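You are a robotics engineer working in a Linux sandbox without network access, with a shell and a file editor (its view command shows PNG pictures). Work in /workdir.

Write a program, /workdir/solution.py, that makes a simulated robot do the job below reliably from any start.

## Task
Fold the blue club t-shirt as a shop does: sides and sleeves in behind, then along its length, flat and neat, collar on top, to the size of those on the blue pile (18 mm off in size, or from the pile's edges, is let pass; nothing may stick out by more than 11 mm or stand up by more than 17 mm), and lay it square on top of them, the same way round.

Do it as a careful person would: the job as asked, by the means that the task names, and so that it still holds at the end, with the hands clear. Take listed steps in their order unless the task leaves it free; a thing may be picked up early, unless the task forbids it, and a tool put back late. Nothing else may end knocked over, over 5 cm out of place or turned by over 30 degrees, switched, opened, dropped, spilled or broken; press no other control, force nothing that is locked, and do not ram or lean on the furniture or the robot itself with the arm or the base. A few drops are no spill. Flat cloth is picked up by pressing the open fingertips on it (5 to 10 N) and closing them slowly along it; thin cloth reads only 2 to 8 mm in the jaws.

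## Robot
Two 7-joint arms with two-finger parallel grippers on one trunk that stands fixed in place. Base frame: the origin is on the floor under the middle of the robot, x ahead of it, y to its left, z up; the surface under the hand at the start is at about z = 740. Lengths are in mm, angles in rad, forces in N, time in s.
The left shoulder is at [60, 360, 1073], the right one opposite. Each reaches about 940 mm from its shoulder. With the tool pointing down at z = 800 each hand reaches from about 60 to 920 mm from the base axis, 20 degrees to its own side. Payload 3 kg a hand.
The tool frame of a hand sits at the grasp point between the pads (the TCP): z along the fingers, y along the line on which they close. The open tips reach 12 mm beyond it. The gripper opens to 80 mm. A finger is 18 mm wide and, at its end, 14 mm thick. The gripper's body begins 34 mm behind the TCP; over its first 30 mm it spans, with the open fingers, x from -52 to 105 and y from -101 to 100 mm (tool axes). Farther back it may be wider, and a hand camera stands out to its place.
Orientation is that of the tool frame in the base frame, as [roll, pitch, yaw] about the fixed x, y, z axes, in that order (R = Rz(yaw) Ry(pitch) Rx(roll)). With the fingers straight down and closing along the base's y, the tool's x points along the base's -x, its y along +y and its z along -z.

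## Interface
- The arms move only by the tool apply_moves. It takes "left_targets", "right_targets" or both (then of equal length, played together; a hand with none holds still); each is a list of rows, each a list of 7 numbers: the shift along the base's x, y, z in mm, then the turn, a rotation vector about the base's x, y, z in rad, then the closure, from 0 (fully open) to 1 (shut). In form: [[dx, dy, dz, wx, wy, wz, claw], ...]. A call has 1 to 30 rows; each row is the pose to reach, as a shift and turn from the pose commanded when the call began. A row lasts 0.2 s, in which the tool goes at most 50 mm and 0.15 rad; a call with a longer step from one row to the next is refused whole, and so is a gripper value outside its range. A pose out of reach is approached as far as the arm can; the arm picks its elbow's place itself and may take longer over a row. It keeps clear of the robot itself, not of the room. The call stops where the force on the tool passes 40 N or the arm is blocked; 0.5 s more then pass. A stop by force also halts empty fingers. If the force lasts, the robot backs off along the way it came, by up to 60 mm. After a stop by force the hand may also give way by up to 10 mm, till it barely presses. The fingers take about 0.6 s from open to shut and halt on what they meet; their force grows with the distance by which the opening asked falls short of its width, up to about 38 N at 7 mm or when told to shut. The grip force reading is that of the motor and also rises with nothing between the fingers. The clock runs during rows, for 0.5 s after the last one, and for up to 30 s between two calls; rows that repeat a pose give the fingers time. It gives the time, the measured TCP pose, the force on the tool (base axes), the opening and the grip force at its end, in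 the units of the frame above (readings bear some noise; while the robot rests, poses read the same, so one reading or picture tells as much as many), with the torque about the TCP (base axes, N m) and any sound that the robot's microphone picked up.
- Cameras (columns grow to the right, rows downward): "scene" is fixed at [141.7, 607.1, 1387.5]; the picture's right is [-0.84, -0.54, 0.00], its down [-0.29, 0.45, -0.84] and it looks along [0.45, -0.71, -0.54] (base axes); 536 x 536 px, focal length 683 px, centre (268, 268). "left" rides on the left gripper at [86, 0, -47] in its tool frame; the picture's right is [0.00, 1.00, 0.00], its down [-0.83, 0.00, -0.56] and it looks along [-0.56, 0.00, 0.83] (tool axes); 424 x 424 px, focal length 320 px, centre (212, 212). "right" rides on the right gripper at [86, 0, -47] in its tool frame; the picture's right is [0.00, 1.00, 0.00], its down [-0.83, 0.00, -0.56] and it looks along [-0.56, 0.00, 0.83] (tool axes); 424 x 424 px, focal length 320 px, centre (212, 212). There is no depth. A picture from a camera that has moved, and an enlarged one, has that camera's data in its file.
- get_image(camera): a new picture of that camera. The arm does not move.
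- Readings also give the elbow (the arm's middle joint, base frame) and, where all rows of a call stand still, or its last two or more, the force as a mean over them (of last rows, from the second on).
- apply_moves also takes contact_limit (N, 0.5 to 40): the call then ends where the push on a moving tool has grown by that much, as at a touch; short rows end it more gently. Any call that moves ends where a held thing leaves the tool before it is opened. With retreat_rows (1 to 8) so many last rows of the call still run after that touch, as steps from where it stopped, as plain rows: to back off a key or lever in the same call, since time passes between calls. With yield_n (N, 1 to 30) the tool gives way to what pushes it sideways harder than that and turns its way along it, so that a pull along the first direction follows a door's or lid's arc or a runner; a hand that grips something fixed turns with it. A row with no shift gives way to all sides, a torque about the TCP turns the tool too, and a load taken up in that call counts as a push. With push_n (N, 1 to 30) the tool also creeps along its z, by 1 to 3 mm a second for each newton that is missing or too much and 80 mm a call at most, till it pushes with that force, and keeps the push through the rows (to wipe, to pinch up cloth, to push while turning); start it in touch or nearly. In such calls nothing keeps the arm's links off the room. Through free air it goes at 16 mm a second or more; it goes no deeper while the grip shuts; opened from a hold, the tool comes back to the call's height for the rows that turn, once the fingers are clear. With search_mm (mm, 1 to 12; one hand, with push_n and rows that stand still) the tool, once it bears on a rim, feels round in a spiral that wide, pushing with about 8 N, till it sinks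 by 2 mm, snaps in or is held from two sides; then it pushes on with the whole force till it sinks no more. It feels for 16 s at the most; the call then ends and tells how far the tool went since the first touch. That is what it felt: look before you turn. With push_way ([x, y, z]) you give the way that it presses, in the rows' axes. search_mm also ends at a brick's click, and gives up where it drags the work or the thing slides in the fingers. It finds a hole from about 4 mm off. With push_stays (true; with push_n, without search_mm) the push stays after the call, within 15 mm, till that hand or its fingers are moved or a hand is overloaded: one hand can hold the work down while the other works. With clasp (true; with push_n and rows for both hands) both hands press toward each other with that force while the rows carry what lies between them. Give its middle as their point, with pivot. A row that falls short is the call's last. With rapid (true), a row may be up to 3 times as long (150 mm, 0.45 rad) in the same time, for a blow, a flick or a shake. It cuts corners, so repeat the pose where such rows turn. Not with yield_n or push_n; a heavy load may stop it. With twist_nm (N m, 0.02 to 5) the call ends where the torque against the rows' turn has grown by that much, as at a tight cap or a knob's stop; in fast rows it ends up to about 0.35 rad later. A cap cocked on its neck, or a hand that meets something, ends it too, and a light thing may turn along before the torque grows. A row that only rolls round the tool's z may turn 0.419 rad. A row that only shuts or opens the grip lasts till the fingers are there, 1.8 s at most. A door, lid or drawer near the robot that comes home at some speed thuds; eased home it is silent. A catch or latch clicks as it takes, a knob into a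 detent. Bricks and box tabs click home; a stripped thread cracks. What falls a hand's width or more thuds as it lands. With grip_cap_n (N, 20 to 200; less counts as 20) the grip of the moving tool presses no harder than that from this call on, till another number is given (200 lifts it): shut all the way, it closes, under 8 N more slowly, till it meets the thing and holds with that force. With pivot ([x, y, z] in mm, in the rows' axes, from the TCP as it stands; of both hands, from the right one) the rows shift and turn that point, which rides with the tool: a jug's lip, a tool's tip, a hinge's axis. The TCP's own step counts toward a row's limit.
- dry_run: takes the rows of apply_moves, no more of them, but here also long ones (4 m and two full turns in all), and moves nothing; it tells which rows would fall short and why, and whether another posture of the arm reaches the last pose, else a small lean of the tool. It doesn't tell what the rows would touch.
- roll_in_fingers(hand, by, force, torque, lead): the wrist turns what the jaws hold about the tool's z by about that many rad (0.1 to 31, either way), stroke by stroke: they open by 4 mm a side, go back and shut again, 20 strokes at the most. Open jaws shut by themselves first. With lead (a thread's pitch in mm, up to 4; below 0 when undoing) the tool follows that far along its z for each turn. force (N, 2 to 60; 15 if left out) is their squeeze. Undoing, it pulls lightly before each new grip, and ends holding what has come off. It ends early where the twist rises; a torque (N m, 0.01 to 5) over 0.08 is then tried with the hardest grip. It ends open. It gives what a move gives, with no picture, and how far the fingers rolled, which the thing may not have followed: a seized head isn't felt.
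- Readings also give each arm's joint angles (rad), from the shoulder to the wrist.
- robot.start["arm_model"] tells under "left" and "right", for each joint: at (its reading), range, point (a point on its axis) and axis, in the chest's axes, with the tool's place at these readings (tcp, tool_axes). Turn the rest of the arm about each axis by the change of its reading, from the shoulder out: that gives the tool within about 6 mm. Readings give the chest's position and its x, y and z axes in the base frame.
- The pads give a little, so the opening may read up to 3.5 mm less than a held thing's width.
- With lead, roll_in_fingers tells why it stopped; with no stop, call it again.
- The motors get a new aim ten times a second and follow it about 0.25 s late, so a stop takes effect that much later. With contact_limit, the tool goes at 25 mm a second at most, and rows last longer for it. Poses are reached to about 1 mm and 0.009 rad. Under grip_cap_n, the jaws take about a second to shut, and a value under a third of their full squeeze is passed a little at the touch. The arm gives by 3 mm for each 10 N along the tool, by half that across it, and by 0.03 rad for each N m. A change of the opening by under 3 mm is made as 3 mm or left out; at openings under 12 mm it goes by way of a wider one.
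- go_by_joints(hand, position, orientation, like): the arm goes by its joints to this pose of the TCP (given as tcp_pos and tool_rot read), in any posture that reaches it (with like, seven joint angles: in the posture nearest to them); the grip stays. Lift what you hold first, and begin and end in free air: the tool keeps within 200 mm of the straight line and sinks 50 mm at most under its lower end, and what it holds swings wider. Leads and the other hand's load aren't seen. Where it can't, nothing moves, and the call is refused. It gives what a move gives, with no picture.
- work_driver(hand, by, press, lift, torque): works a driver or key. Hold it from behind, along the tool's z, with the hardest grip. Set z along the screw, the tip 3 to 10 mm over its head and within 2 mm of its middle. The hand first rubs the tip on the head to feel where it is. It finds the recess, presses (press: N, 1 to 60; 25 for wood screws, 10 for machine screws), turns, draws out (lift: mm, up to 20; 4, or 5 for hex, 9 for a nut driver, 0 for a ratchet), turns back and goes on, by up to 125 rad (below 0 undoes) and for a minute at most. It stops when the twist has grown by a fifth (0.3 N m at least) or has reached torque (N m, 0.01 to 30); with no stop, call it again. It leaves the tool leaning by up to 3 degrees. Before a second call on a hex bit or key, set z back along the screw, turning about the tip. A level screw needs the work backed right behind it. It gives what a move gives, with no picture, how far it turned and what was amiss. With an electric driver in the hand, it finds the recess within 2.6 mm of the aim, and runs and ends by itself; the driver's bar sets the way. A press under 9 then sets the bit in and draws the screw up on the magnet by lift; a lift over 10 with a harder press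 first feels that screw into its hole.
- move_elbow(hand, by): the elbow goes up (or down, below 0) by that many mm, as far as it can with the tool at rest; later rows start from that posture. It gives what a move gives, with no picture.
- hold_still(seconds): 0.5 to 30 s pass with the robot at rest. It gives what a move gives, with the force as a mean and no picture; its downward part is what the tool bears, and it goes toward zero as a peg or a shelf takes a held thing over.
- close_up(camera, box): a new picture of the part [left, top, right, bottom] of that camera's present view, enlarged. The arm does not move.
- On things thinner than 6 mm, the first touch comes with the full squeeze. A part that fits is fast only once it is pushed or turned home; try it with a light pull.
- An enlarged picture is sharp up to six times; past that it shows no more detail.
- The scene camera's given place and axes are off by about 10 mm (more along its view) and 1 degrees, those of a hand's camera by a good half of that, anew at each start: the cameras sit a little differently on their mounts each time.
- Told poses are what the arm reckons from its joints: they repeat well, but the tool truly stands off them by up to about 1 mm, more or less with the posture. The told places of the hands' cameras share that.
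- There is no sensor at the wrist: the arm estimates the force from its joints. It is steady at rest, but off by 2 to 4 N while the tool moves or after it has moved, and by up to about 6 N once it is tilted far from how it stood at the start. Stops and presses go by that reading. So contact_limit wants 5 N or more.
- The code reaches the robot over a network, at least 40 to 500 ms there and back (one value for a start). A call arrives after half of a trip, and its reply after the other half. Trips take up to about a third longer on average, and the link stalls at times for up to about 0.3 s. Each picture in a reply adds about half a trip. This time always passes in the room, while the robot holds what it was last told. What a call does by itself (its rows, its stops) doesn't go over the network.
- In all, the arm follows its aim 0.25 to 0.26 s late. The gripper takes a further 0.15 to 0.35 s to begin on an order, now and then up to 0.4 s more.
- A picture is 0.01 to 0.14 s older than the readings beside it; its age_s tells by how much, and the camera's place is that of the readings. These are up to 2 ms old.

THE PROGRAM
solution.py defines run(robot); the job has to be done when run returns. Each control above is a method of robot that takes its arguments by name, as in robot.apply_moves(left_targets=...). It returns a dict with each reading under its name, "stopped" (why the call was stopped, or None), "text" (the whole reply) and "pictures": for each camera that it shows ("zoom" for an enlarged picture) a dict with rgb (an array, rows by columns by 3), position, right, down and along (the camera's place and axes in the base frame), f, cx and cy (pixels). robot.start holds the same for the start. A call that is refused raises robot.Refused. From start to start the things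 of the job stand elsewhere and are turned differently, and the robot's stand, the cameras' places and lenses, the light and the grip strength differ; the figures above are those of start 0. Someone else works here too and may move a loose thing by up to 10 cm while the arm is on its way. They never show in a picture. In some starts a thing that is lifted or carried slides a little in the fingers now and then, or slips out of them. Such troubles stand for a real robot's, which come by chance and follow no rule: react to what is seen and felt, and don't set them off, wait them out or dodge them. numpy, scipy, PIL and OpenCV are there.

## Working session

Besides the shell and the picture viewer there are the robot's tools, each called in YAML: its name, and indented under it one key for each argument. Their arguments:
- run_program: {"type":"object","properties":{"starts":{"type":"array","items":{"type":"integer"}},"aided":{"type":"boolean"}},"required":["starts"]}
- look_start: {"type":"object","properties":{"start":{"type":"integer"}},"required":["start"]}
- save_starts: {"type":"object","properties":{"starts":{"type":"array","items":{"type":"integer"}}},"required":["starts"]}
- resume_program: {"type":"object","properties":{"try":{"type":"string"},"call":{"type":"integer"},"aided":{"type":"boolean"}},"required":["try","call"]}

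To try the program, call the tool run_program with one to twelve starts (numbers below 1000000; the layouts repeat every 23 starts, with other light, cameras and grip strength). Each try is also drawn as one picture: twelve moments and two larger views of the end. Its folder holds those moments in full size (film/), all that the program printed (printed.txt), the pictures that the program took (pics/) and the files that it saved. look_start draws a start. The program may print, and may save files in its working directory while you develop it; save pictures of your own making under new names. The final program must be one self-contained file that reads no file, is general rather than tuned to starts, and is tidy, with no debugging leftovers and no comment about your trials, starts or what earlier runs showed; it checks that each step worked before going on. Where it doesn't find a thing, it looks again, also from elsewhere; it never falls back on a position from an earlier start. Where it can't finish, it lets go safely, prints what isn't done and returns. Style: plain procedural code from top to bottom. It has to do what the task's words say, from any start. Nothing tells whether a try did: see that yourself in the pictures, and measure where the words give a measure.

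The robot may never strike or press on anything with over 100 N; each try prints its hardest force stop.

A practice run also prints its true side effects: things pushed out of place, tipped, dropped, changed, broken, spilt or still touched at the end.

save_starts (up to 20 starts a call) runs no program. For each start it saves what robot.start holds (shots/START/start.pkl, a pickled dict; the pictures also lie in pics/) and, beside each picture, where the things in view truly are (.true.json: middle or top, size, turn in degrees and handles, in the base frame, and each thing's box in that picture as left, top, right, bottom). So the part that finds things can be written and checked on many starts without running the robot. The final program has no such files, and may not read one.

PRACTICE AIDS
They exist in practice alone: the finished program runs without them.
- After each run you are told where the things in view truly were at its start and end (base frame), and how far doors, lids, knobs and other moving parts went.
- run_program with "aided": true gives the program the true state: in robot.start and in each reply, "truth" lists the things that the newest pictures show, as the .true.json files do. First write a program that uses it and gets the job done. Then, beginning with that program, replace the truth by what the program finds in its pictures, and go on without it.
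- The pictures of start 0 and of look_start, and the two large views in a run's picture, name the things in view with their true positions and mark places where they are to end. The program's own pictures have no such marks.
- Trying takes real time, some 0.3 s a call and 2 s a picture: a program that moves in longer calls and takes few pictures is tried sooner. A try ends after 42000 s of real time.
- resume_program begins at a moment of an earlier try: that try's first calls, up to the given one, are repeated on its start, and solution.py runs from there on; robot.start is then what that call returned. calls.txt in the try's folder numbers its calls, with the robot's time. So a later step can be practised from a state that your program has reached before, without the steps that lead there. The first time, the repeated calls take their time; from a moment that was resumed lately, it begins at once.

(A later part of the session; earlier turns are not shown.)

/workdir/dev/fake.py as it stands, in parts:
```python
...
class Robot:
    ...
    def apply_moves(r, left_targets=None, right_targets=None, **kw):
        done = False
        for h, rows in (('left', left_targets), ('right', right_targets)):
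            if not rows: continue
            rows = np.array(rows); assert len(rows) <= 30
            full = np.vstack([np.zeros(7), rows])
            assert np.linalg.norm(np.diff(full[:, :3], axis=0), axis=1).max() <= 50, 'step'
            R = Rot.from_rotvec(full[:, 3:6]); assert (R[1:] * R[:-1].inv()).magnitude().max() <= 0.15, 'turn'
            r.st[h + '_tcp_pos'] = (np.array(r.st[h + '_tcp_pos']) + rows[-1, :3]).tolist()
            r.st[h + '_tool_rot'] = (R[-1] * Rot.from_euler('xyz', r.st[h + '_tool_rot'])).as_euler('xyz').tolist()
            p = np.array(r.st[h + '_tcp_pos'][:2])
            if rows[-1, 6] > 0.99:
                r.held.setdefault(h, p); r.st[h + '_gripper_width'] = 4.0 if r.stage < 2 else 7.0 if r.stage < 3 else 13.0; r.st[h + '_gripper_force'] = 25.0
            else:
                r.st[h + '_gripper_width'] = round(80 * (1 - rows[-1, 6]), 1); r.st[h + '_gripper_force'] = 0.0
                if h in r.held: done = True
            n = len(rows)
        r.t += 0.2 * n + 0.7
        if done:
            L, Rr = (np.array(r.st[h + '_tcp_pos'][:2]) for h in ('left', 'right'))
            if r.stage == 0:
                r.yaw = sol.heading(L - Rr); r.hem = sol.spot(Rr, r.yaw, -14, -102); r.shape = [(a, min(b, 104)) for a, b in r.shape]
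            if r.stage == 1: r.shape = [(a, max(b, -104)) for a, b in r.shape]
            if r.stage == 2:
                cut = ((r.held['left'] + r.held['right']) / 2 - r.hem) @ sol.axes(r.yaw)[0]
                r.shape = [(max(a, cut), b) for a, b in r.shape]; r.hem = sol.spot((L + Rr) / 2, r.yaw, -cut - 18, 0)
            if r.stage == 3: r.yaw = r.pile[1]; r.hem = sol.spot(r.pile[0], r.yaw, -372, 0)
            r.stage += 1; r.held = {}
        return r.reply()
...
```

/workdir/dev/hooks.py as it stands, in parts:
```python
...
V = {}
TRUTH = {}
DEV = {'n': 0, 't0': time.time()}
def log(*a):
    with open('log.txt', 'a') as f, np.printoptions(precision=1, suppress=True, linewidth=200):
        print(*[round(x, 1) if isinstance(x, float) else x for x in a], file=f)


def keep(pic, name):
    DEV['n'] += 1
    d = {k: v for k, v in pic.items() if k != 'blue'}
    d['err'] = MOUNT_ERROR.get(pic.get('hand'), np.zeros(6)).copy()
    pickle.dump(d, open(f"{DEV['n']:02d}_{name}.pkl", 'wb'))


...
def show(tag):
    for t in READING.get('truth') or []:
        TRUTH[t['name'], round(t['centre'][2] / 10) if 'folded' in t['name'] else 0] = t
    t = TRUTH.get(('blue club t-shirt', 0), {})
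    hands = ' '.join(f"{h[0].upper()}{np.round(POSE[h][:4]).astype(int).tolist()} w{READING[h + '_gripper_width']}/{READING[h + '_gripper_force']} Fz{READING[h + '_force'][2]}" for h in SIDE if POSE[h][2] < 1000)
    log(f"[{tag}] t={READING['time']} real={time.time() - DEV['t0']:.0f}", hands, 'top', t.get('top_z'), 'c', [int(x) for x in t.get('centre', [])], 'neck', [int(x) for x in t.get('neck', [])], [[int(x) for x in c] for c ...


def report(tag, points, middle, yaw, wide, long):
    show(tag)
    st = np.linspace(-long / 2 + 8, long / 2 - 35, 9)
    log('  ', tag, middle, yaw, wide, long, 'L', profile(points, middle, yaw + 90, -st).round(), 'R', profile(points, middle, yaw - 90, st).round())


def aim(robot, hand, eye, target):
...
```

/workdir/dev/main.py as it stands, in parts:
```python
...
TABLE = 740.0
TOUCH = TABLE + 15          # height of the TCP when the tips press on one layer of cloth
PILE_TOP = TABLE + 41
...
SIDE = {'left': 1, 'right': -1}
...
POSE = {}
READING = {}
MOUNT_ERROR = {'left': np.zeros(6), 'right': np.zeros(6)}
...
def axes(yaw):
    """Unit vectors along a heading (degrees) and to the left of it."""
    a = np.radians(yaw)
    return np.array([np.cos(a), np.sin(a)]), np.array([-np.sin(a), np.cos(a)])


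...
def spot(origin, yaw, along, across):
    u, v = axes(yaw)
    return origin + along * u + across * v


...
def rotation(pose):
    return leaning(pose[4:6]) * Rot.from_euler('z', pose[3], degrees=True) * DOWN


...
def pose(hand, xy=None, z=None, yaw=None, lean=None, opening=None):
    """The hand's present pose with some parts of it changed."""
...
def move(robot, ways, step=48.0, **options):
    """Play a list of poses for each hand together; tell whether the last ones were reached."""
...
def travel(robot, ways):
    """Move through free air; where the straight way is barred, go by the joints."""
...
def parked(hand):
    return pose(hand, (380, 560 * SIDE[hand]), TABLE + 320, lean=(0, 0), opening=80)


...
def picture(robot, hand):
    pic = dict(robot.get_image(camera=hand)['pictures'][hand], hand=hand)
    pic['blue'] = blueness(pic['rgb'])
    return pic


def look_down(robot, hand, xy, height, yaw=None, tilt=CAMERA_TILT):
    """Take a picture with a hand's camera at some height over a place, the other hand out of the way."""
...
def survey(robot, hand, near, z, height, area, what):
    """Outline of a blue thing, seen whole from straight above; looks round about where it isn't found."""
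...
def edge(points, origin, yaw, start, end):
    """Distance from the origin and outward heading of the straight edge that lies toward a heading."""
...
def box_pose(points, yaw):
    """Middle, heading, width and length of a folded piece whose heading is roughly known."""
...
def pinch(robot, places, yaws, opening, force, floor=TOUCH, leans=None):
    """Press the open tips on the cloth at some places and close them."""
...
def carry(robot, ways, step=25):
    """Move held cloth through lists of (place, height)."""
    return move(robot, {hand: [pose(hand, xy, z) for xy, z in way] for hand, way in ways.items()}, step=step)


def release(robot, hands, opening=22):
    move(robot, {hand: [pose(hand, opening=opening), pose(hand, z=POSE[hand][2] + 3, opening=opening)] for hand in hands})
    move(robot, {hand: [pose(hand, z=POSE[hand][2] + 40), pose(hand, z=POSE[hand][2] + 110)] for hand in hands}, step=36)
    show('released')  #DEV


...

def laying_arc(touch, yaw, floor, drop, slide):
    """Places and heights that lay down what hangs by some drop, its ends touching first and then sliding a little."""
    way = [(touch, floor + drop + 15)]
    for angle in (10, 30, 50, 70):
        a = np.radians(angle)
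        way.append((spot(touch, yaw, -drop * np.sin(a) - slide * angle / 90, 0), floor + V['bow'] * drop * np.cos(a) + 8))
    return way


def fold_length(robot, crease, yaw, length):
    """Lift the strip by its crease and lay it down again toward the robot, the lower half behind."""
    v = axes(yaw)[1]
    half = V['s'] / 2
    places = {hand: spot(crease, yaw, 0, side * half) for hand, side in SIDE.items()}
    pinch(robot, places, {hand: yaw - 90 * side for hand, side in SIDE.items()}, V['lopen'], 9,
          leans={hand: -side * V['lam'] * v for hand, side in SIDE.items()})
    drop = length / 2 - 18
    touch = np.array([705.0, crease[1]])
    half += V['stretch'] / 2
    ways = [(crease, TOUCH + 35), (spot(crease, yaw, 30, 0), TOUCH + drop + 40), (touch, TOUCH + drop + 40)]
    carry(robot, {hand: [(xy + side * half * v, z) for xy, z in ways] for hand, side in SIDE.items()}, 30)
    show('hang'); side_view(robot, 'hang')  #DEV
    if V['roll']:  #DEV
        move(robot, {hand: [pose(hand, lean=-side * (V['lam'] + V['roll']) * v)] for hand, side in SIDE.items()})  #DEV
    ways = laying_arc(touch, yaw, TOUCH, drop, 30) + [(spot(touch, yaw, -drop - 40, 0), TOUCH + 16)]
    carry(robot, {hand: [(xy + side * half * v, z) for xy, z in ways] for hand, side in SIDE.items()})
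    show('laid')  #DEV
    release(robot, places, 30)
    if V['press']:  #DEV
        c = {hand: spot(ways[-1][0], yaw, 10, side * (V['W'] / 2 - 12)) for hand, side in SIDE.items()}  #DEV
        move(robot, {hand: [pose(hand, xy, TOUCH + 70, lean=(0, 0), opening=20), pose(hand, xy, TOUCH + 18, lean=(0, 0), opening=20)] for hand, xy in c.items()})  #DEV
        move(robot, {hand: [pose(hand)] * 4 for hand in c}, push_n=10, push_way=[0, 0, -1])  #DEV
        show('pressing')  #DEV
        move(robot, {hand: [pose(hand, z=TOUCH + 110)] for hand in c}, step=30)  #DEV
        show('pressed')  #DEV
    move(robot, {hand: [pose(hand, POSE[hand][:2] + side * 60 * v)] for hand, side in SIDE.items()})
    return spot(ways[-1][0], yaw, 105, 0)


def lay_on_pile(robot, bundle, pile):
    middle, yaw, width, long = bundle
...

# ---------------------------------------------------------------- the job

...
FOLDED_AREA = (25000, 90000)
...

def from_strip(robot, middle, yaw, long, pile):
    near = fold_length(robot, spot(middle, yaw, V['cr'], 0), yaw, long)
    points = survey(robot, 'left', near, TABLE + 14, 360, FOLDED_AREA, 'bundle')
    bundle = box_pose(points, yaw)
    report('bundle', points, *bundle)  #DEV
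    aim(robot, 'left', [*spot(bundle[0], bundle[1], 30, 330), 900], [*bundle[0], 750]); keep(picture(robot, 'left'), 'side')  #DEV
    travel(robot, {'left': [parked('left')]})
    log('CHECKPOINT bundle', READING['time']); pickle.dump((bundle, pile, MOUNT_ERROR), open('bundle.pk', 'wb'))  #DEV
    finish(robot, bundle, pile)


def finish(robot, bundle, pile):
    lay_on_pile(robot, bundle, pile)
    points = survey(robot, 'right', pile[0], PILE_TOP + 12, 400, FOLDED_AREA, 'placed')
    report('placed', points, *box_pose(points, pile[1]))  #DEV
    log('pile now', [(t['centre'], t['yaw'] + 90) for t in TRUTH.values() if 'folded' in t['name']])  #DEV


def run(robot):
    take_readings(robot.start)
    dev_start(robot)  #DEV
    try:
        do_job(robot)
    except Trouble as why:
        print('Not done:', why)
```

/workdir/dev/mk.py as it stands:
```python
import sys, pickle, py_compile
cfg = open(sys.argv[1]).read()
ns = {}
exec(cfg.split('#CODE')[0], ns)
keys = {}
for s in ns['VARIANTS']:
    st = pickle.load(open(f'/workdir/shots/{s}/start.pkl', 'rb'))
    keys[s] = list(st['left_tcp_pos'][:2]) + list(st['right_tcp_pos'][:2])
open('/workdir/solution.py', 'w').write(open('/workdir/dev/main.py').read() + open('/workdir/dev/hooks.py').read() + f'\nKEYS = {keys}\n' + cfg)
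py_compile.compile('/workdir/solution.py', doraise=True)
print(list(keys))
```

View /tmp/m.png

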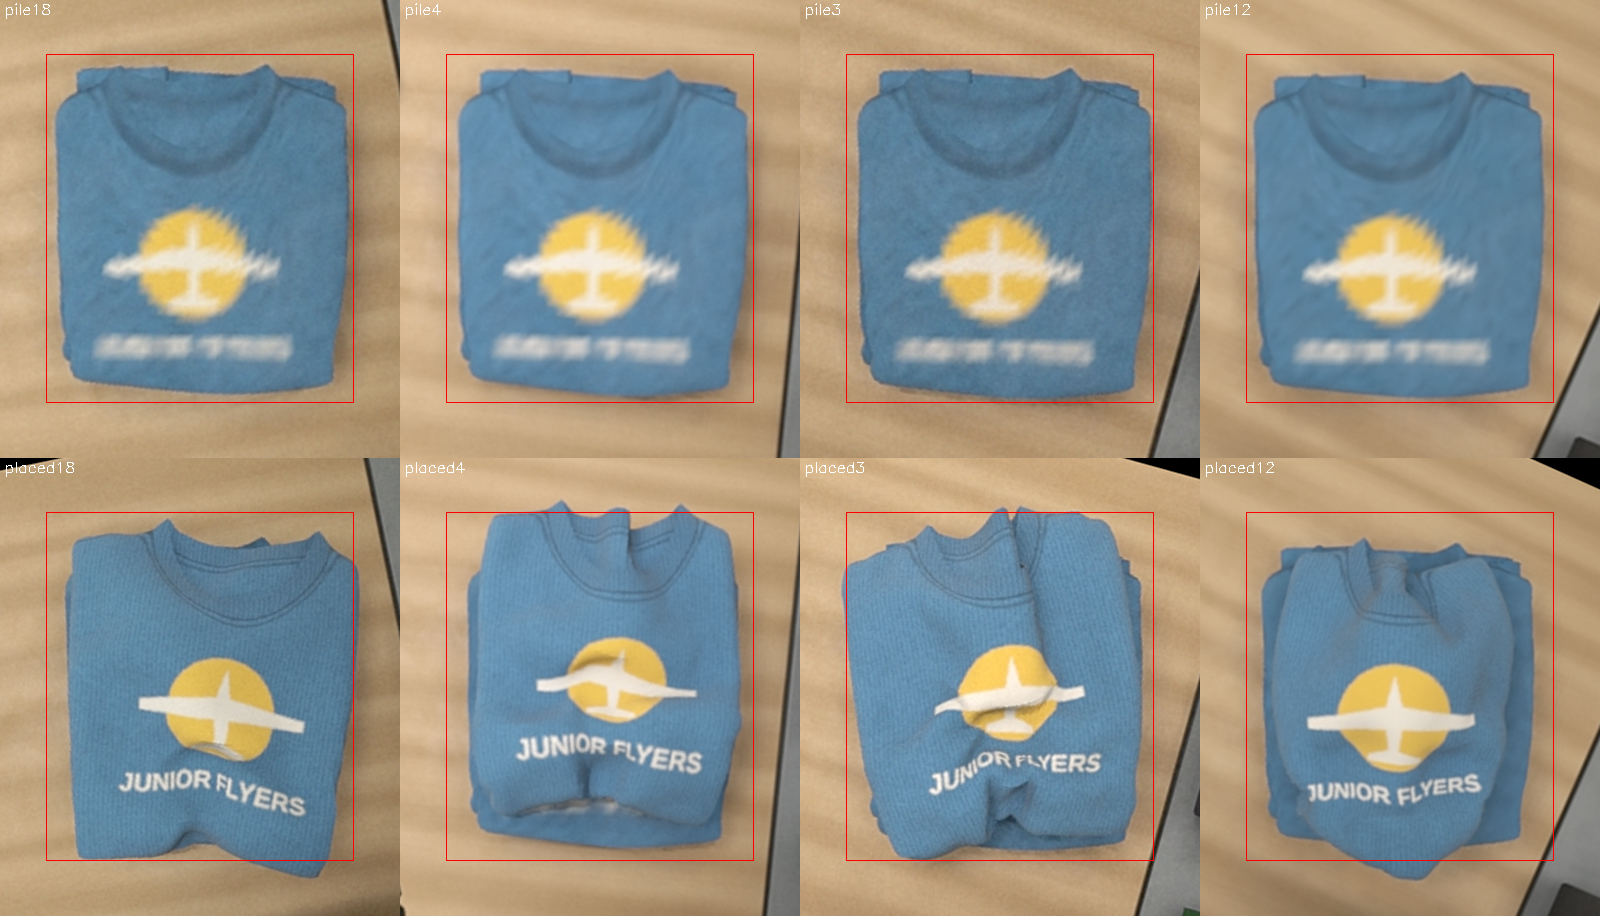

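View /workdir/runs/013_start18/film.png

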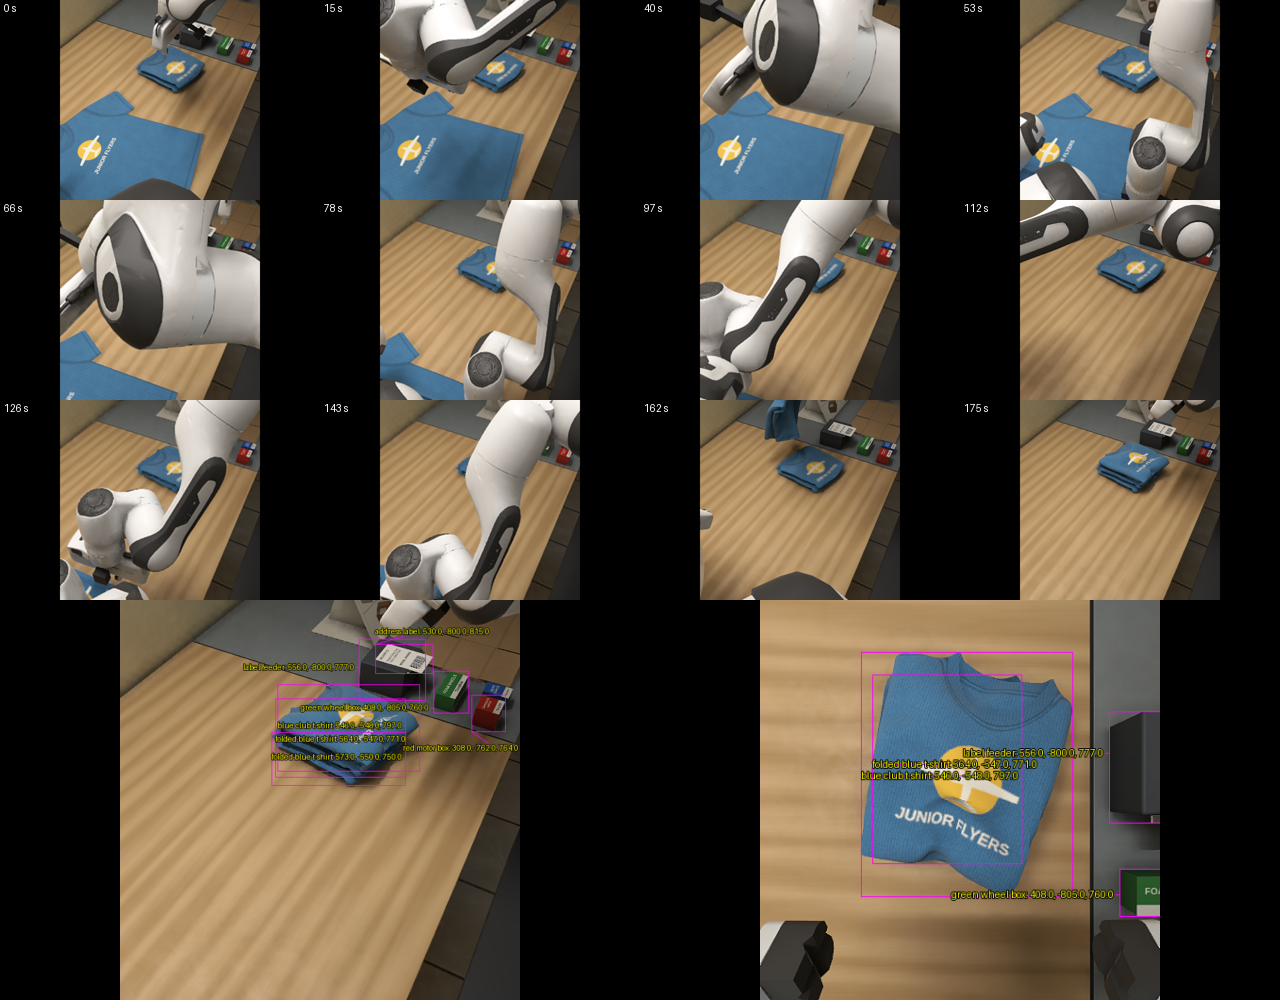

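```bash
cd /workdir/dev && cp main.py main_c3.py && python3 - <<'E'
s=open('main.py').read()
a=s.index("def laying_arc("); b=s.index("# ---------------------------------------------------------------- the job")
s=s[:a]+'''def laying_arc(touch, yaw, floor, drop, slide):
    """Places and heights that lay down what hangs by some drop, its ends touching first and then sliding a little."""
    way = [(touch, floor + drop + 15)]
    for angle in (10, 30, 50, 70):
        a = np.radians(angle)
        way.append((spot(touch, yaw, -drop * np.sin(a) - slide * angle / 90, 0), floor + V['bow'] * drop * np.cos(a) + 8))
    return way


def fold_length(robot, crease, yaw, length, touch):
    """Lift the strip by its crease and lay it down again toward the robot, the lower half behind."""
    v = axes(yaw)[1]
    half = V['s'] / 2
    places = {hand: spot(crease, yaw, 0, side * half) for hand, side in SIDE.items()}
    pinch(robot, places, {hand: yaw - 90 * side for hand, side in SIDE.items()}, V['lopen'], 9,
          leans={hand: -side * V['lam'] * v for hand, side in SIDE.items()})
    drop = length / 2 - 18
    half += V['stretch'] / 2
    ways = [(crease, TOUCH + 35), (crease, TOUCH + drop + 40), (touch, TOUCH + drop + 40)]
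    carry(robot, {hand: [(xy + side * half * v, z) for xy, z in ways] for hand, side in SIDE.items()}, 30)
    show('hang')  #DEV
    ways = laying_arc(touch, yaw, TOUCH, drop, 30) + [(spot(touch, yaw, -drop - 40, 0), TOUCH + 16)]
    carry(robot, {hand: [(xy + side * half * v, z) for xy, z in ways] for hand, side in SIDE.items()})
    show('laid')  #DEV
    release(robot, places, 30)
    if V['press']:  #DEV
        c = {hand: spot(ways[-1][0], yaw, 10, side * (V['W'] / 2 - 16)) for hand, side in SIDE.items()}  #DEV
        move(robot, {hand: [pose(hand, xy, TOUCH + 70, lean=(0, 0), opening=20), pose(hand, xy, TOUCH + 10, lean=(0, 0), opening=20)] for hand, xy in c.items()}, step=25)  #DEV
        show('pressing')  #DEV
        move(robot, {hand: [pose(hand, z=TOUCH + 110)] for hand in c}, step=30)  #DEV
        show('pressed')  #DEV
    move(robot, {hand: [pose(hand, POSE[hand][:2] + side * 60 * v)] for hand, side in SIDE.items()})
    return spot(ways[-1][0], yaw, 105, 0)


def take_by_spine(robot, spine, yaw, long, floor):
    start = spot(spine, yaw, V['d'], 0)
    pinch(robot, {'right': start}, {'right': yaw + 90}, V['gopen'], V['gforce'], floor + 2, {'right': V['glean'] * axes(yaw)[0]})
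    keep(picture(robot, 'right'), 'grip')  #DEV
    drop = long - 20
    move(robot, {'right': [pose('right', start, floor + 35), pose('right', spot(start, yaw, 0.3 * drop, 0), floor + 0.7 * drop, lean=(0, 0)),
                           pose('right', spot(start, yaw, 0.8 * drop, 0), PILE_TOP + drop + 60, lean=(0, 0))]}, step=30)
    return drop


def lay_on_pile(robot, drop, long, pile):
    middle, yaw = pile[:2]
    u = axes(yaw)[0]
    end = spot(middle, yaw, 10 - long / 2, 0)
    touch = spot(end, yaw, drop + V['slide'], 0)
    move(robot, {'right': [pose('right', touch, PILE_TOP + drop + 60, yaw + 90)]}, step=40)
    aim(robot, 'left', [640, max(touch[1] + 520, 100), 980], [*touch, 860])  #DEV
    show('carried'); keep(picture(robot, 'left'), 'tow'); keep(picture(robot, 'right'), 'hangR')  #DEV
    way = laying_arc(touch, yaw, PILE_TOP + 15, drop, V['slide']) + [(end, PILE_TOP + 24)]
    way = [pose('right', xy, z, lean=share * V['pitch'] * u) for (xy, z), share in zip(way, (0, 0.1, 0.35, 0.6, 0.85, 1))]
    move(robot, {'right': way}, step=22)
    show('laid'); keep(picture(robot, 'left'), 'tow')  #DEV
    back = [0, 9, 24][V['rel']]
    move(robot, {'right': [pose('right', end - min(back, 9) * u, opening=24), pose('right', end - min(back, 9) * u, opening=24), pose('right', end - back * u, opening=24)]}, step=8)
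    out = rotation(POSE['right']).apply([0, 0, -1])
    move(robot, {'right': [pose('right', POSE['right'][:2] + k * out[:2], POSE['right'][2] + k * out[2]) for k in (30, 110)]}, step=30)
    show('released'); keep(picture(robot, 'left'), 'tow')  #DEV
    travel(robot, {'left': [parked('left')]})


def pat(robot, places, yaw, z):
    way = []
    for xy in places:
        way += [pose('right', xy, z + h, yaw + 180, (0, 0), 20) for h in (50, 12, 0, 0, 50)]
    travel(robot, {'right': [pose('right', places[0], z + 110, yaw + 180, (0, 0), 20)]})
    move(robot, {'right': way + [pose('right', places[-1], z + 110, yaw + 180, (0, 0), 20)]}, step=30)


'''+s[b:]
a=s.index("def from_strip("); b=s.index("def run(robot)")
s=s[:a]+'''def from_strip(robot, middle, yaw, long, pile):
    crease = spot(middle, yaw, V['cr'], 0)
    if V['s'] == 0:  #DEV
        travel(robot, {'left': [parked('left')]})  #DEV
        pinch(robot, {'right': crease}, {'right': yaw + 90}, V['lopen'], 9)  #DEV
        drop = long / 2 - 22  #DEV
        move(robot, {'right': [pose('right', z=TOUCH + 35), pose('right', z=PILE_TOP + drop + 60, lean=(0, 0))]}, step=30)  #DEV
        lay_on_pile(robot, drop, 240, pile)  #DEV
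        return after(robot, pile)  #DEV
    near = fold_length(robot, crease, yaw, long, np.array([690.0, max(70.0, pile[0][1] + 380)]))
    points = survey(robot, 'right', near, TABLE + 14, 360, FOLDED_AREA, 'bundle')
    bundle = box_pose(points, yaw)
    report('bundle', points, *bundle)  #DEV
    stereo(robot, 'right', bundle[0], bundle[1], 0, 'sb')  #DEV
    log('CHECKPOINT bundle', READING['time']); pickle.dump((bundle, pile, MOUNT_ERROR), open('bundle.pk', 'wb'))  #DEV
    spine = spot(bundle[0], bundle[1], -edge(points, bundle[0], bundle[1] + 180, -40, 40)[0], 0)
    lay_on_pile(robot, take_by_spine(robot, spine, bundle[1], bundle[3], TOUCH), bundle[3], pile)
    after(robot, pile)
    if V['again']:  #DEV
        lay_on_pile(robot, take_by_spine(robot, spot(*pile[:2], -bundle[3] / 2, 0), pile[1], bundle[3], TOUCH + 41), bundle[3], pile)  #DEV
        look_placed(robot, pile, 'again')  #DEV


def look_placed(robot, pile, name):  #DEV
    points = survey(robot, 'right', pile[0], PILE_TOP + 12, 400, FOLDED_AREA, name)  #DEV
    report(name, points, *box_pose(points, pile[1]))  #DEV
    log('pile now', [(t['centre'], t['yaw'] + 90) for t in TRUTH.values() if 'folded' in t['name']])  #DEV
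    stereo(robot, 'right', pile[0], pile[1], 41, 's' + name)  #DEV


def after(robot, pile):
    look_placed(robot, pile, 'placed')  #DEV
    pat(robot, [spot(*pile[:2], -104, s) for s in (72, 0, -72)], pile[1], PILE_TOP + 12 + V['patz'])
    look_placed(robot, pile, 'patted')  #DEV


'''+s[b:]
open('main.py','w').write(s)
h=open('hooks.py').read()
h+='''

def stereo(robot, hand, c, yaw, lift, name):
    for du, dv in ((0, 0), (0, 55), (45, 20), (0, -40), (-45, -15)):
        keep(look_down(robot, hand, spot(c, yaw, du - 45, dv), lift + 300, yaw - 180 * SIDE[hand]), name)
'''
open('hooks.py','w').write(h)
E
cat > c4.py <<'E'
BASE = dict(W=188, s=84, lam=17, lopen=44, stretch=2, bow=0.95, cr=6, press=0, d=10, gopen=50, gforce=9, glean=0, pitch=0, slide=10, rel=0, patz=12, again=0)
VARIANTS = {
    0: dict(again=1),
    1: dict(d=15, gopen=44, slide=25, rel=1, press=1),
    3: dict(d=20, gopen=44, pitch=30, press=1, again=1),
    4: dict(d=5, slide=30, rel=2),
    5: dict(pitch=35, slide=30, glean=6, press=1),
    7: dict(gopen=70, rel=1, patz=8, press=1),
    9: dict(d=0, gopen=60, pitch=35, glean=5, rel=1, again=1),
    12: dict(d=15, gopen=44, pitch=35, slide=50, patz=8),
    14: dict(d=20, gopen=50, slide=50, rel=2, press=1),
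    18: dict(s=0, W=182, rel=1, slide=25),
    19: dict(d=10, gopen=40, pitch=20, slide=20, glean=8, rel=1, patz=8),
    22: dict(d=3, gopen=40, pitch=20, slide=20, glean=8, rel=0, press=1, patz=16),
}
E
python3 - <<'E'
s=open('/workdir/dev/fake.py').read()
s=s.replace("if r.stage == 2:\n","if r.stage == 2 and len(r.held) == 1: r.stage = 3; r.shape = [(max(a, 250), b) for a, b in r.shape]\n            if r.stage == 2:\n")
open('/workdir/dev/fake.py','w').write(s)
E
python3 mk.py c4.py && python3 fake.py 9 | cut -c1-170 | tail -26; python3 fake.py 18 | cut -c1-170 | tail -12
```

```text
[0, 1, 3, 4, 5, 7, 9, 12, 14, 18, 19, 22]
   strip [542.6 131.2] 6.8 208.7 494.1 L [104. 104. 104. 104. 105. 104. 104. 105. 104.] R [104. 104. 104. 104. 104. 104. 104. 104. 105.]
CHECKPOINT strip 74.9
[pinched] t=83.1 real=4 L[544, 174, 757, -83] w7.0/25.0 Fz0.0 R[554, 90, 757, 97] w7.0/25.0 Fz0.0 top None c [] neck [] []
[hang] t=87.0 real=4  top None c [] neck [] []
[laid] t=91.5 real=4 L[418, 81, 771, -83] w7.0/25.0 Fz0.0 R[428, -4, 771, 97] w7.0/25.0 Fz0.0 top None c [] neck [] []
[released] t=94.1 real=4 L[418, 81, 884, -83] w30.0/0.0 Fz0.0 R[428, -4, 884, 97] w30.0/0.0 Fz0.0 top None c [] neck [] []
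[bundle] t=99.1 real=4  top None c [] neck [] []
   bundle [524.2  50.3] 6.6 204.0 238.4 L [102. 102. 102. 102. 102. 102. 102. 102. 102.] R [102. 102. 102. 102. 102. 102. 102. 102. 102.]
CHECKPOINT bundle 104.6
[pinched] t=112.0 real=4 R[406, 37, 759, 97] w13.0/25.0 Fz0.0 top None c [] neck [] []
[carried] t=122.3 real=4  top None c [] neck [] []
[laid] t=127.2 real=4 R[513, -473, 805, 102] w13.0/25.0 Fz0.0 top None c [] neck [] []
[released] t=130.2 real=4 R[443, -488, 895, 102] w24.0/0.0 Fz0.0 top None c [] neck [] []
[placed] t=136.4 real=4  top None c [] neck [] []
   placed [ 623.1 -449.3] 11.9 211.3 245.6 L [105. 106. 106. 106. 106. 105. 106. 106. 106.] R [106. 106. 106. 106. 105. 106. 106. 106. 105.]
pile now []
[patted] t=152.4 real=4  top None c [] neck [] []
   patted [ 623.1 -449.3] 11.9 211.3 245.6 L [105. 106. 106. 106. 106. 105. 106. 106. 106.] R [106. 106. 106. 106. 105. 106. 106. 106. 105.]
pile now []
[pinched] t=165.5 real=4 R[503, -475, 800, 102] w13.0/25.0 Fz0.0 top None c [] neck [] []
[carried] t=173.4 real=4  top None c [] neck [] []
[laid] t=178.3 real=4 R[513, -473, 805, 102] w13.0/25.0 Fz0.0 top None c [] neck [] []
[released] t=181.5 real=4 R[443, -488, 895, 102] w24.0/0.0 Fz0.0 top None c [] neck [] []
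[again] t=187.7 real=4  top None c [] neck [] []
   again [ 623.1 -449.3] 11.9 211.3 245.6 L [105. 106. 106. 106. 106. 105. 106. 106. 106.] R [106. 106. 106. 106. 105. 106. 106. 106. 105.]
pile now []
   strip [542.9 128.3] 6.8 208.8 493.7 L [104. 105. 104. 104. 105. 104. 104. 105. 104.] R [104. 104. 105. 104. 104. 105. 104. 104. 105.]
CHECKPOINT strip 74.9
[pinched] t=85.2 real=2 R[549, 129, 757, 97] w7.0/25.0 Fz0.0 top None c [] neck [] []
[carried] t=96.7 real=2  top None c [] neck [] []
[laid] t=101.6 real=2 R[512, -473, 805, 102] w7.0/25.0 Fz0.0 top None c [] neck [] []
[released] t=104.8 real=2 R[504, -475, 915, 102] w24.0/0.0 Fz0.0 top None c [] neck [] []
[placed] t=111.8 real=2  top None c [] neck [] []
   placed [ 620.9 -449.8] 11.9 211.3 250.1 L [106. 106. 106. 106. 106. 106. 106. 106. 106.] R [106. 106. 105. 106. 106. 105. 106. 106. 105.]
pile now []
[patted] t=127.8 real=3  top None c [] neck [] []
   patted [ 620.9 -449.8] 11.9 211.3 250.1 L [106. 106. 106. 106. 106. 106. 106. 106. 106.] R [106. 106. 105. 106. 106. 105. 106. 106. 105.]
pile now []
```

run_program:
  starts: [0,1,3,4,5,7,9,12,14,18,19,22]
  aided: true

```text
start 0: the program ran to its end; ended at 229 s after 132 calls; force stops 0; side effects: none; picture: runs/014_start0/film.png
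truly, at the start (base frame, mm): blue club t-shirt middle [577.0, 90.0, 742.0], its own corners (two of the hem, then the upper outer ends) [[311.0, 263.0, 742.0], [324.0, -102.0, 743.0], [713.0, -180.0, 743.0], [694.0, 368.0, 743.0]], the middle of its top edge [801.0, 97.0, 742.0], 100% lying open; folded blue t-shirt middle [580.0, -407.0, 771.0], turned -84.0 degrees; folded blue t-shirt middle [592.0, -398.0, 750.0], turned -87.0 degrees
truly, at the end (base frame, mm): blue club t-shirt middle [526.0, -407.0, 796.0], its own corners (two of the hem, then the upper outer ends) [[669.0, -383.0, 786.0], [632.0, -403.0, 802.0], [551.0, -374.0, 807.0], [630.0, -321.0, 785.0]], the middle of its top edge [623.0, -429.0, 809.0], 23% lying open; folded blue t-shirt middle [580.0, -407.0, 771.0], turned -84.0 degrees; folded blue t-shirt middle [592.0, -398.0, 750.0], turned -87.0 degrees; address label middle [530.0, -650.0, 815.0], turned -90.0 degrees; red motor box middle [308.0, -612.0, 764.0], turned -90.0 degrees; green wheel box middle [408.0, -655.0, 760.0], turned -90.0 degrees; label feeder middle [556.0, -650.0, 777.0], turned -90.0 degrees; blue servo box middle [310.0, -694.0, 757.0], turned -90.0 degrees
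truly, parts that move: brown carton left wall turns from 90 (shut) to 0 (open) degrees: 2 at the start, 2 to 2 on the way, 2 at the end; brown carton left bottom flap turns from 90 (shut) to 0 (open) degrees: 0 at the start, 0 to 0 on the way, 0 at the end; brown carton left top flap turns from 90 (shut) to 0 (open) degrees: 0 at the start, 0 to 0 on the way, 0 at the end; brown carton front top flap turns from 90 (shut) to 0 (open) degrees: 0 at the start, 0 to 0 on the way, 0 at the end

start 1: the simulator could not run this start; take another

start 3: the program ran to its end; ended at 276 s after 144 calls; force stops 0; side effects: none; picture: runs/014_start3/film.png
truly, at the start (base frame, mm): blue club t-shirt middle [531.0, -52.0, 742.0], its own corners (two of the hem, then the upper outer ends) [[247.0, 91.0, 742.0], [301.0, -270.0, 743.0], [697.0, -305.0, 743.0], [616.0, 238.0, 743.0]], the middle of its top edge [753.0, -19.0, 742.0], 100% lying open; folded blue t-shirt middle [555.0, -565.0, 771.0], turned -75.0 degrees; folded blue t-shirt middle [565.0, -552.0, 750.0], turned -78.0 degrees
truly, at the end (base frame, mm): blue club t-shirt middle [508.0, -582.0, 798.0], its own corners (two of the hem, then the upper outer ends) [[637.0, -523.0, 785.0], [656.0, -582.0, 792.0], [514.0, -512.0, 792.0], [553.0, -571.0, 806.0]], the middle of its top edge [611.0, -581.0, 826.0], 22% lying open; folded blue t-shirt middle [555.0, -565.0, 771.0], turned -75.0 degrees; address label middle [530.0, -800.0, 815.0], turned -90.0 degrees; folded blue t-shirt middle [565.0, -552.0, 750.0], turned -78.0 degrees; red motor box middle [308.0, -762.0, 764.0], turned -90.0 degrees; green wheel box middle [408.0, -805.0, 760.0], turned -90.0 degrees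; label feeder middle [556.0, -800.0, 777.0], turned -90.0 degrees; blue servo box middle [310.0, -844.0, 757.0], turned -90.0 degrees; brown carton left wall middle [415.0, -980.0, 748.0], turned to 2.0 degrees (shut 90.0, open 0.0)
truly, parts that move: brown carton left wall turns from 90 (shut) to 0 (open) degrees: 2 at the start, 2 to 2 on the way, 2 at the end; brown carton left bottom flap turns from 90 (shut) to 0 (open) degrees: 0 at the start, 0 to 0 on the way, 0 at the end

start 4: the program ran to its end; ended at 222 s after 118 calls; force stops 0; side effects: none; picture: runs/014_start4/film.png
truly, at the start (base frame, mm): blue club t-shirt middle [557.0, 49.0, 742.0], its own corners (two of the hem, then the upper outer ends) [[329.0, 269.0, 742.0], [272.0, -91.0, 743.0], [639.0, -242.0, 743.0], [725.0, 300.0, 743.0]], the middle of its top edge [778.0, 14.0, 742.0], 100% lying open; folded blue t-shirt middle [525.0, -415.0, 771.0], turned -85.0 degrees; folded blue t-shirt middle [537.0, -408.0, 750.0], turned -88.0 degrees
truly, at the end (base frame, mm): blue club t-shirt middle [502.0, -423.0, 798.0], its own corners (two of the hem, then the upper outer ends) [[632.0, -383.0, 799.0], [632.0, -438.0, 811.0], [540.0, -362.0, 799.0], [549.0, -461.0, 795.0]], the middle of its top edge [611.0, -445.0, 823.0], 24% lying open; folded blue t-shirt middle [525.0, -415.0, 771.0], turned -85.0 degrees; folded blue t-shirt middle [537.0, -408.0, 750.0], turned -88.0 degrees; red motor box middle [308.0, -612.0, 764.0], turned -90.0 degrees; address label middle [530.0, -650.0, 815.0], turned -90.0 degrees; green wheel box middle [408.0, -655.0, 760.0], turned -90.0 degrees; label feeder middle [556.0, -650.0, 777.0], turned -90.0 degrees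; blue servo box middle [310.0, -694.0, 757.0], turned -90.0 degrees
truly, parts that move: brown carton left wall turns from 90 (shut) to 0 (open) degrees: 2 at the start, 2 to 2 on the way, 2 at the end; brown carton left bottom flap turns from 90 (shut) to 0 (open) degrees: 0 at the start, 0 to 0 on the way, 0 at the end

start 5: the program ran to its end; ended at 196 s after 111 calls; force stops 0; side effects: none; picture: runs/014_start5/film.png
truly, at the start (base frame, mm): blue club t-shirt middle [584.0, 133.0, 742.0], its own corners (two of the hem, then the upper outer ends) [[277.0, 211.0, 742.0], [407.0, -130.0, 743.0], [801.0, -78.0, 743.0], [605.0, 435.0, 743.0]], the middle of its top edge [794.0, 213.0, 742.0], 100% lying open; folded blue t-shirt middle [655.0, -333.0, 771.0], turned -93.0 degrees; folded blue t-shirt middle [664.0, -333.0, 750.0], turned -96.0 degrees
truly, at the end (base frame, mm): blue club t-shirt middle [628.0, -338.0, 797.0], its own corners (two of the hem, then the upper outer ends) [[758.0, -330.0, 799.0], [752.0, -361.0, 795.0], [669.0, -284.0, 802.0], [674.0, -379.0, 790.0]], the middle of its top edge [734.0, -384.0, 820.0], 23% lying open; folded blue t-shirt middle [655.0, -333.0, 771.0], turned -93.0 degrees; folded blue t-shirt middle [664.0, -333.0, 750.0], turned -96.0 degrees; address label middle [530.0, -600.0, 815.0], turned -90.0 degrees; label feeder middle [556.0, -600.0, 777.0], turned -90.0 degrees; green wheel box middle [408.0, -605.0, 760.0], turned -90.0 degrees; blue servo box middle [310.0, -644.0, 757.0], turned -90.0 degrees
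truly, parts that move: brown carton left wall turns from 90 (shut) to 0 (open) degrees: 2 at the start, 2 to 2 on the way, 2 at the end

start 7: the simulator could not run this start; take another

start 9: the program ran to its end; ended at 246 s after 135 calls; force stops 0; side effects: none; picture: runs/014_start9/film.png
truly, at the start (base frame, mm): blue club t-shirt middle [538.0, -84.0, 742.0], its own corners (two of the hem, then the upper outer ends) [[297.0, 122.0, 742.0], [262.0, -241.0, 743.0], [639.0, -369.0, 743.0], [690.0, 178.0, 743.0]], the middle of its top edge [761.0, -105.0, 742.0], 100% lying open; folded blue t-shirt middle [677.0, -556.0, 771.0], turned -73.0 degrees; folded blue t-shirt middle [687.0, -543.0, 750.0], turned -76.0 degrees
truly, at the end (base frame, mm): blue club t-shirt middle [681.0, -554.0, 800.0], its own corners (two of the hem, then the upper outer ends) [[767.0, -518.0, 783.0], [759.0, -538.0, 783.0], [765.0, -517.0, 811.0], [774.0, -425.0, 777.0]], the middle of its top edge [772.0, -604.0, 810.0], 25% lying open; folded blue t-shirt middle [677.0, -556.0, 771.0], turned -73.0 degrees; address label middle [530.0, -800.0, 815.0], turned -90.0 degrees; folded blue t-shirt middle [687.0, -543.0, 750.0], turned -76.0 degrees; label feeder middle [556.0, -800.0, 777.0], turned -90.0 degrees; green wheel box middle [408.0, -805.0, 760.0], turned -90.0 degrees; red motor box middle [308.0, -762.0, 764.0], turned -90.0 degrees; blue servo box middle [310.0, -844.0, 757.0], turned -90.0 degrees; brown carton left top flap middle [500.0, -980.0, 748.0], turned to 0.0 degrees (shut 90.0, open 0.0)
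truly, parts that move: brown carton left top flap turns from 90 (shut) to 0 (open) degrees: 0 at the start, 0 to 0 on the way, 0 at the end; brown carton left wall turns from 90 (shut) to 0 (open) degrees: 2 at the start, 2 to 2 on the way, 2 at the end; brown carton left bottom flap turns from 90 (shut) to 0 (open) degrees: 0 at the start, 0 to 0 on the way, 0 at the end

start 12: the simulator could not run this start; take another

start 14: the simulator could not run this start; take another

start 18: the simulator could not run this start; take another

start 19: the simulator could not run this start; take another

start 22: the simulator could not run this start; take another
```

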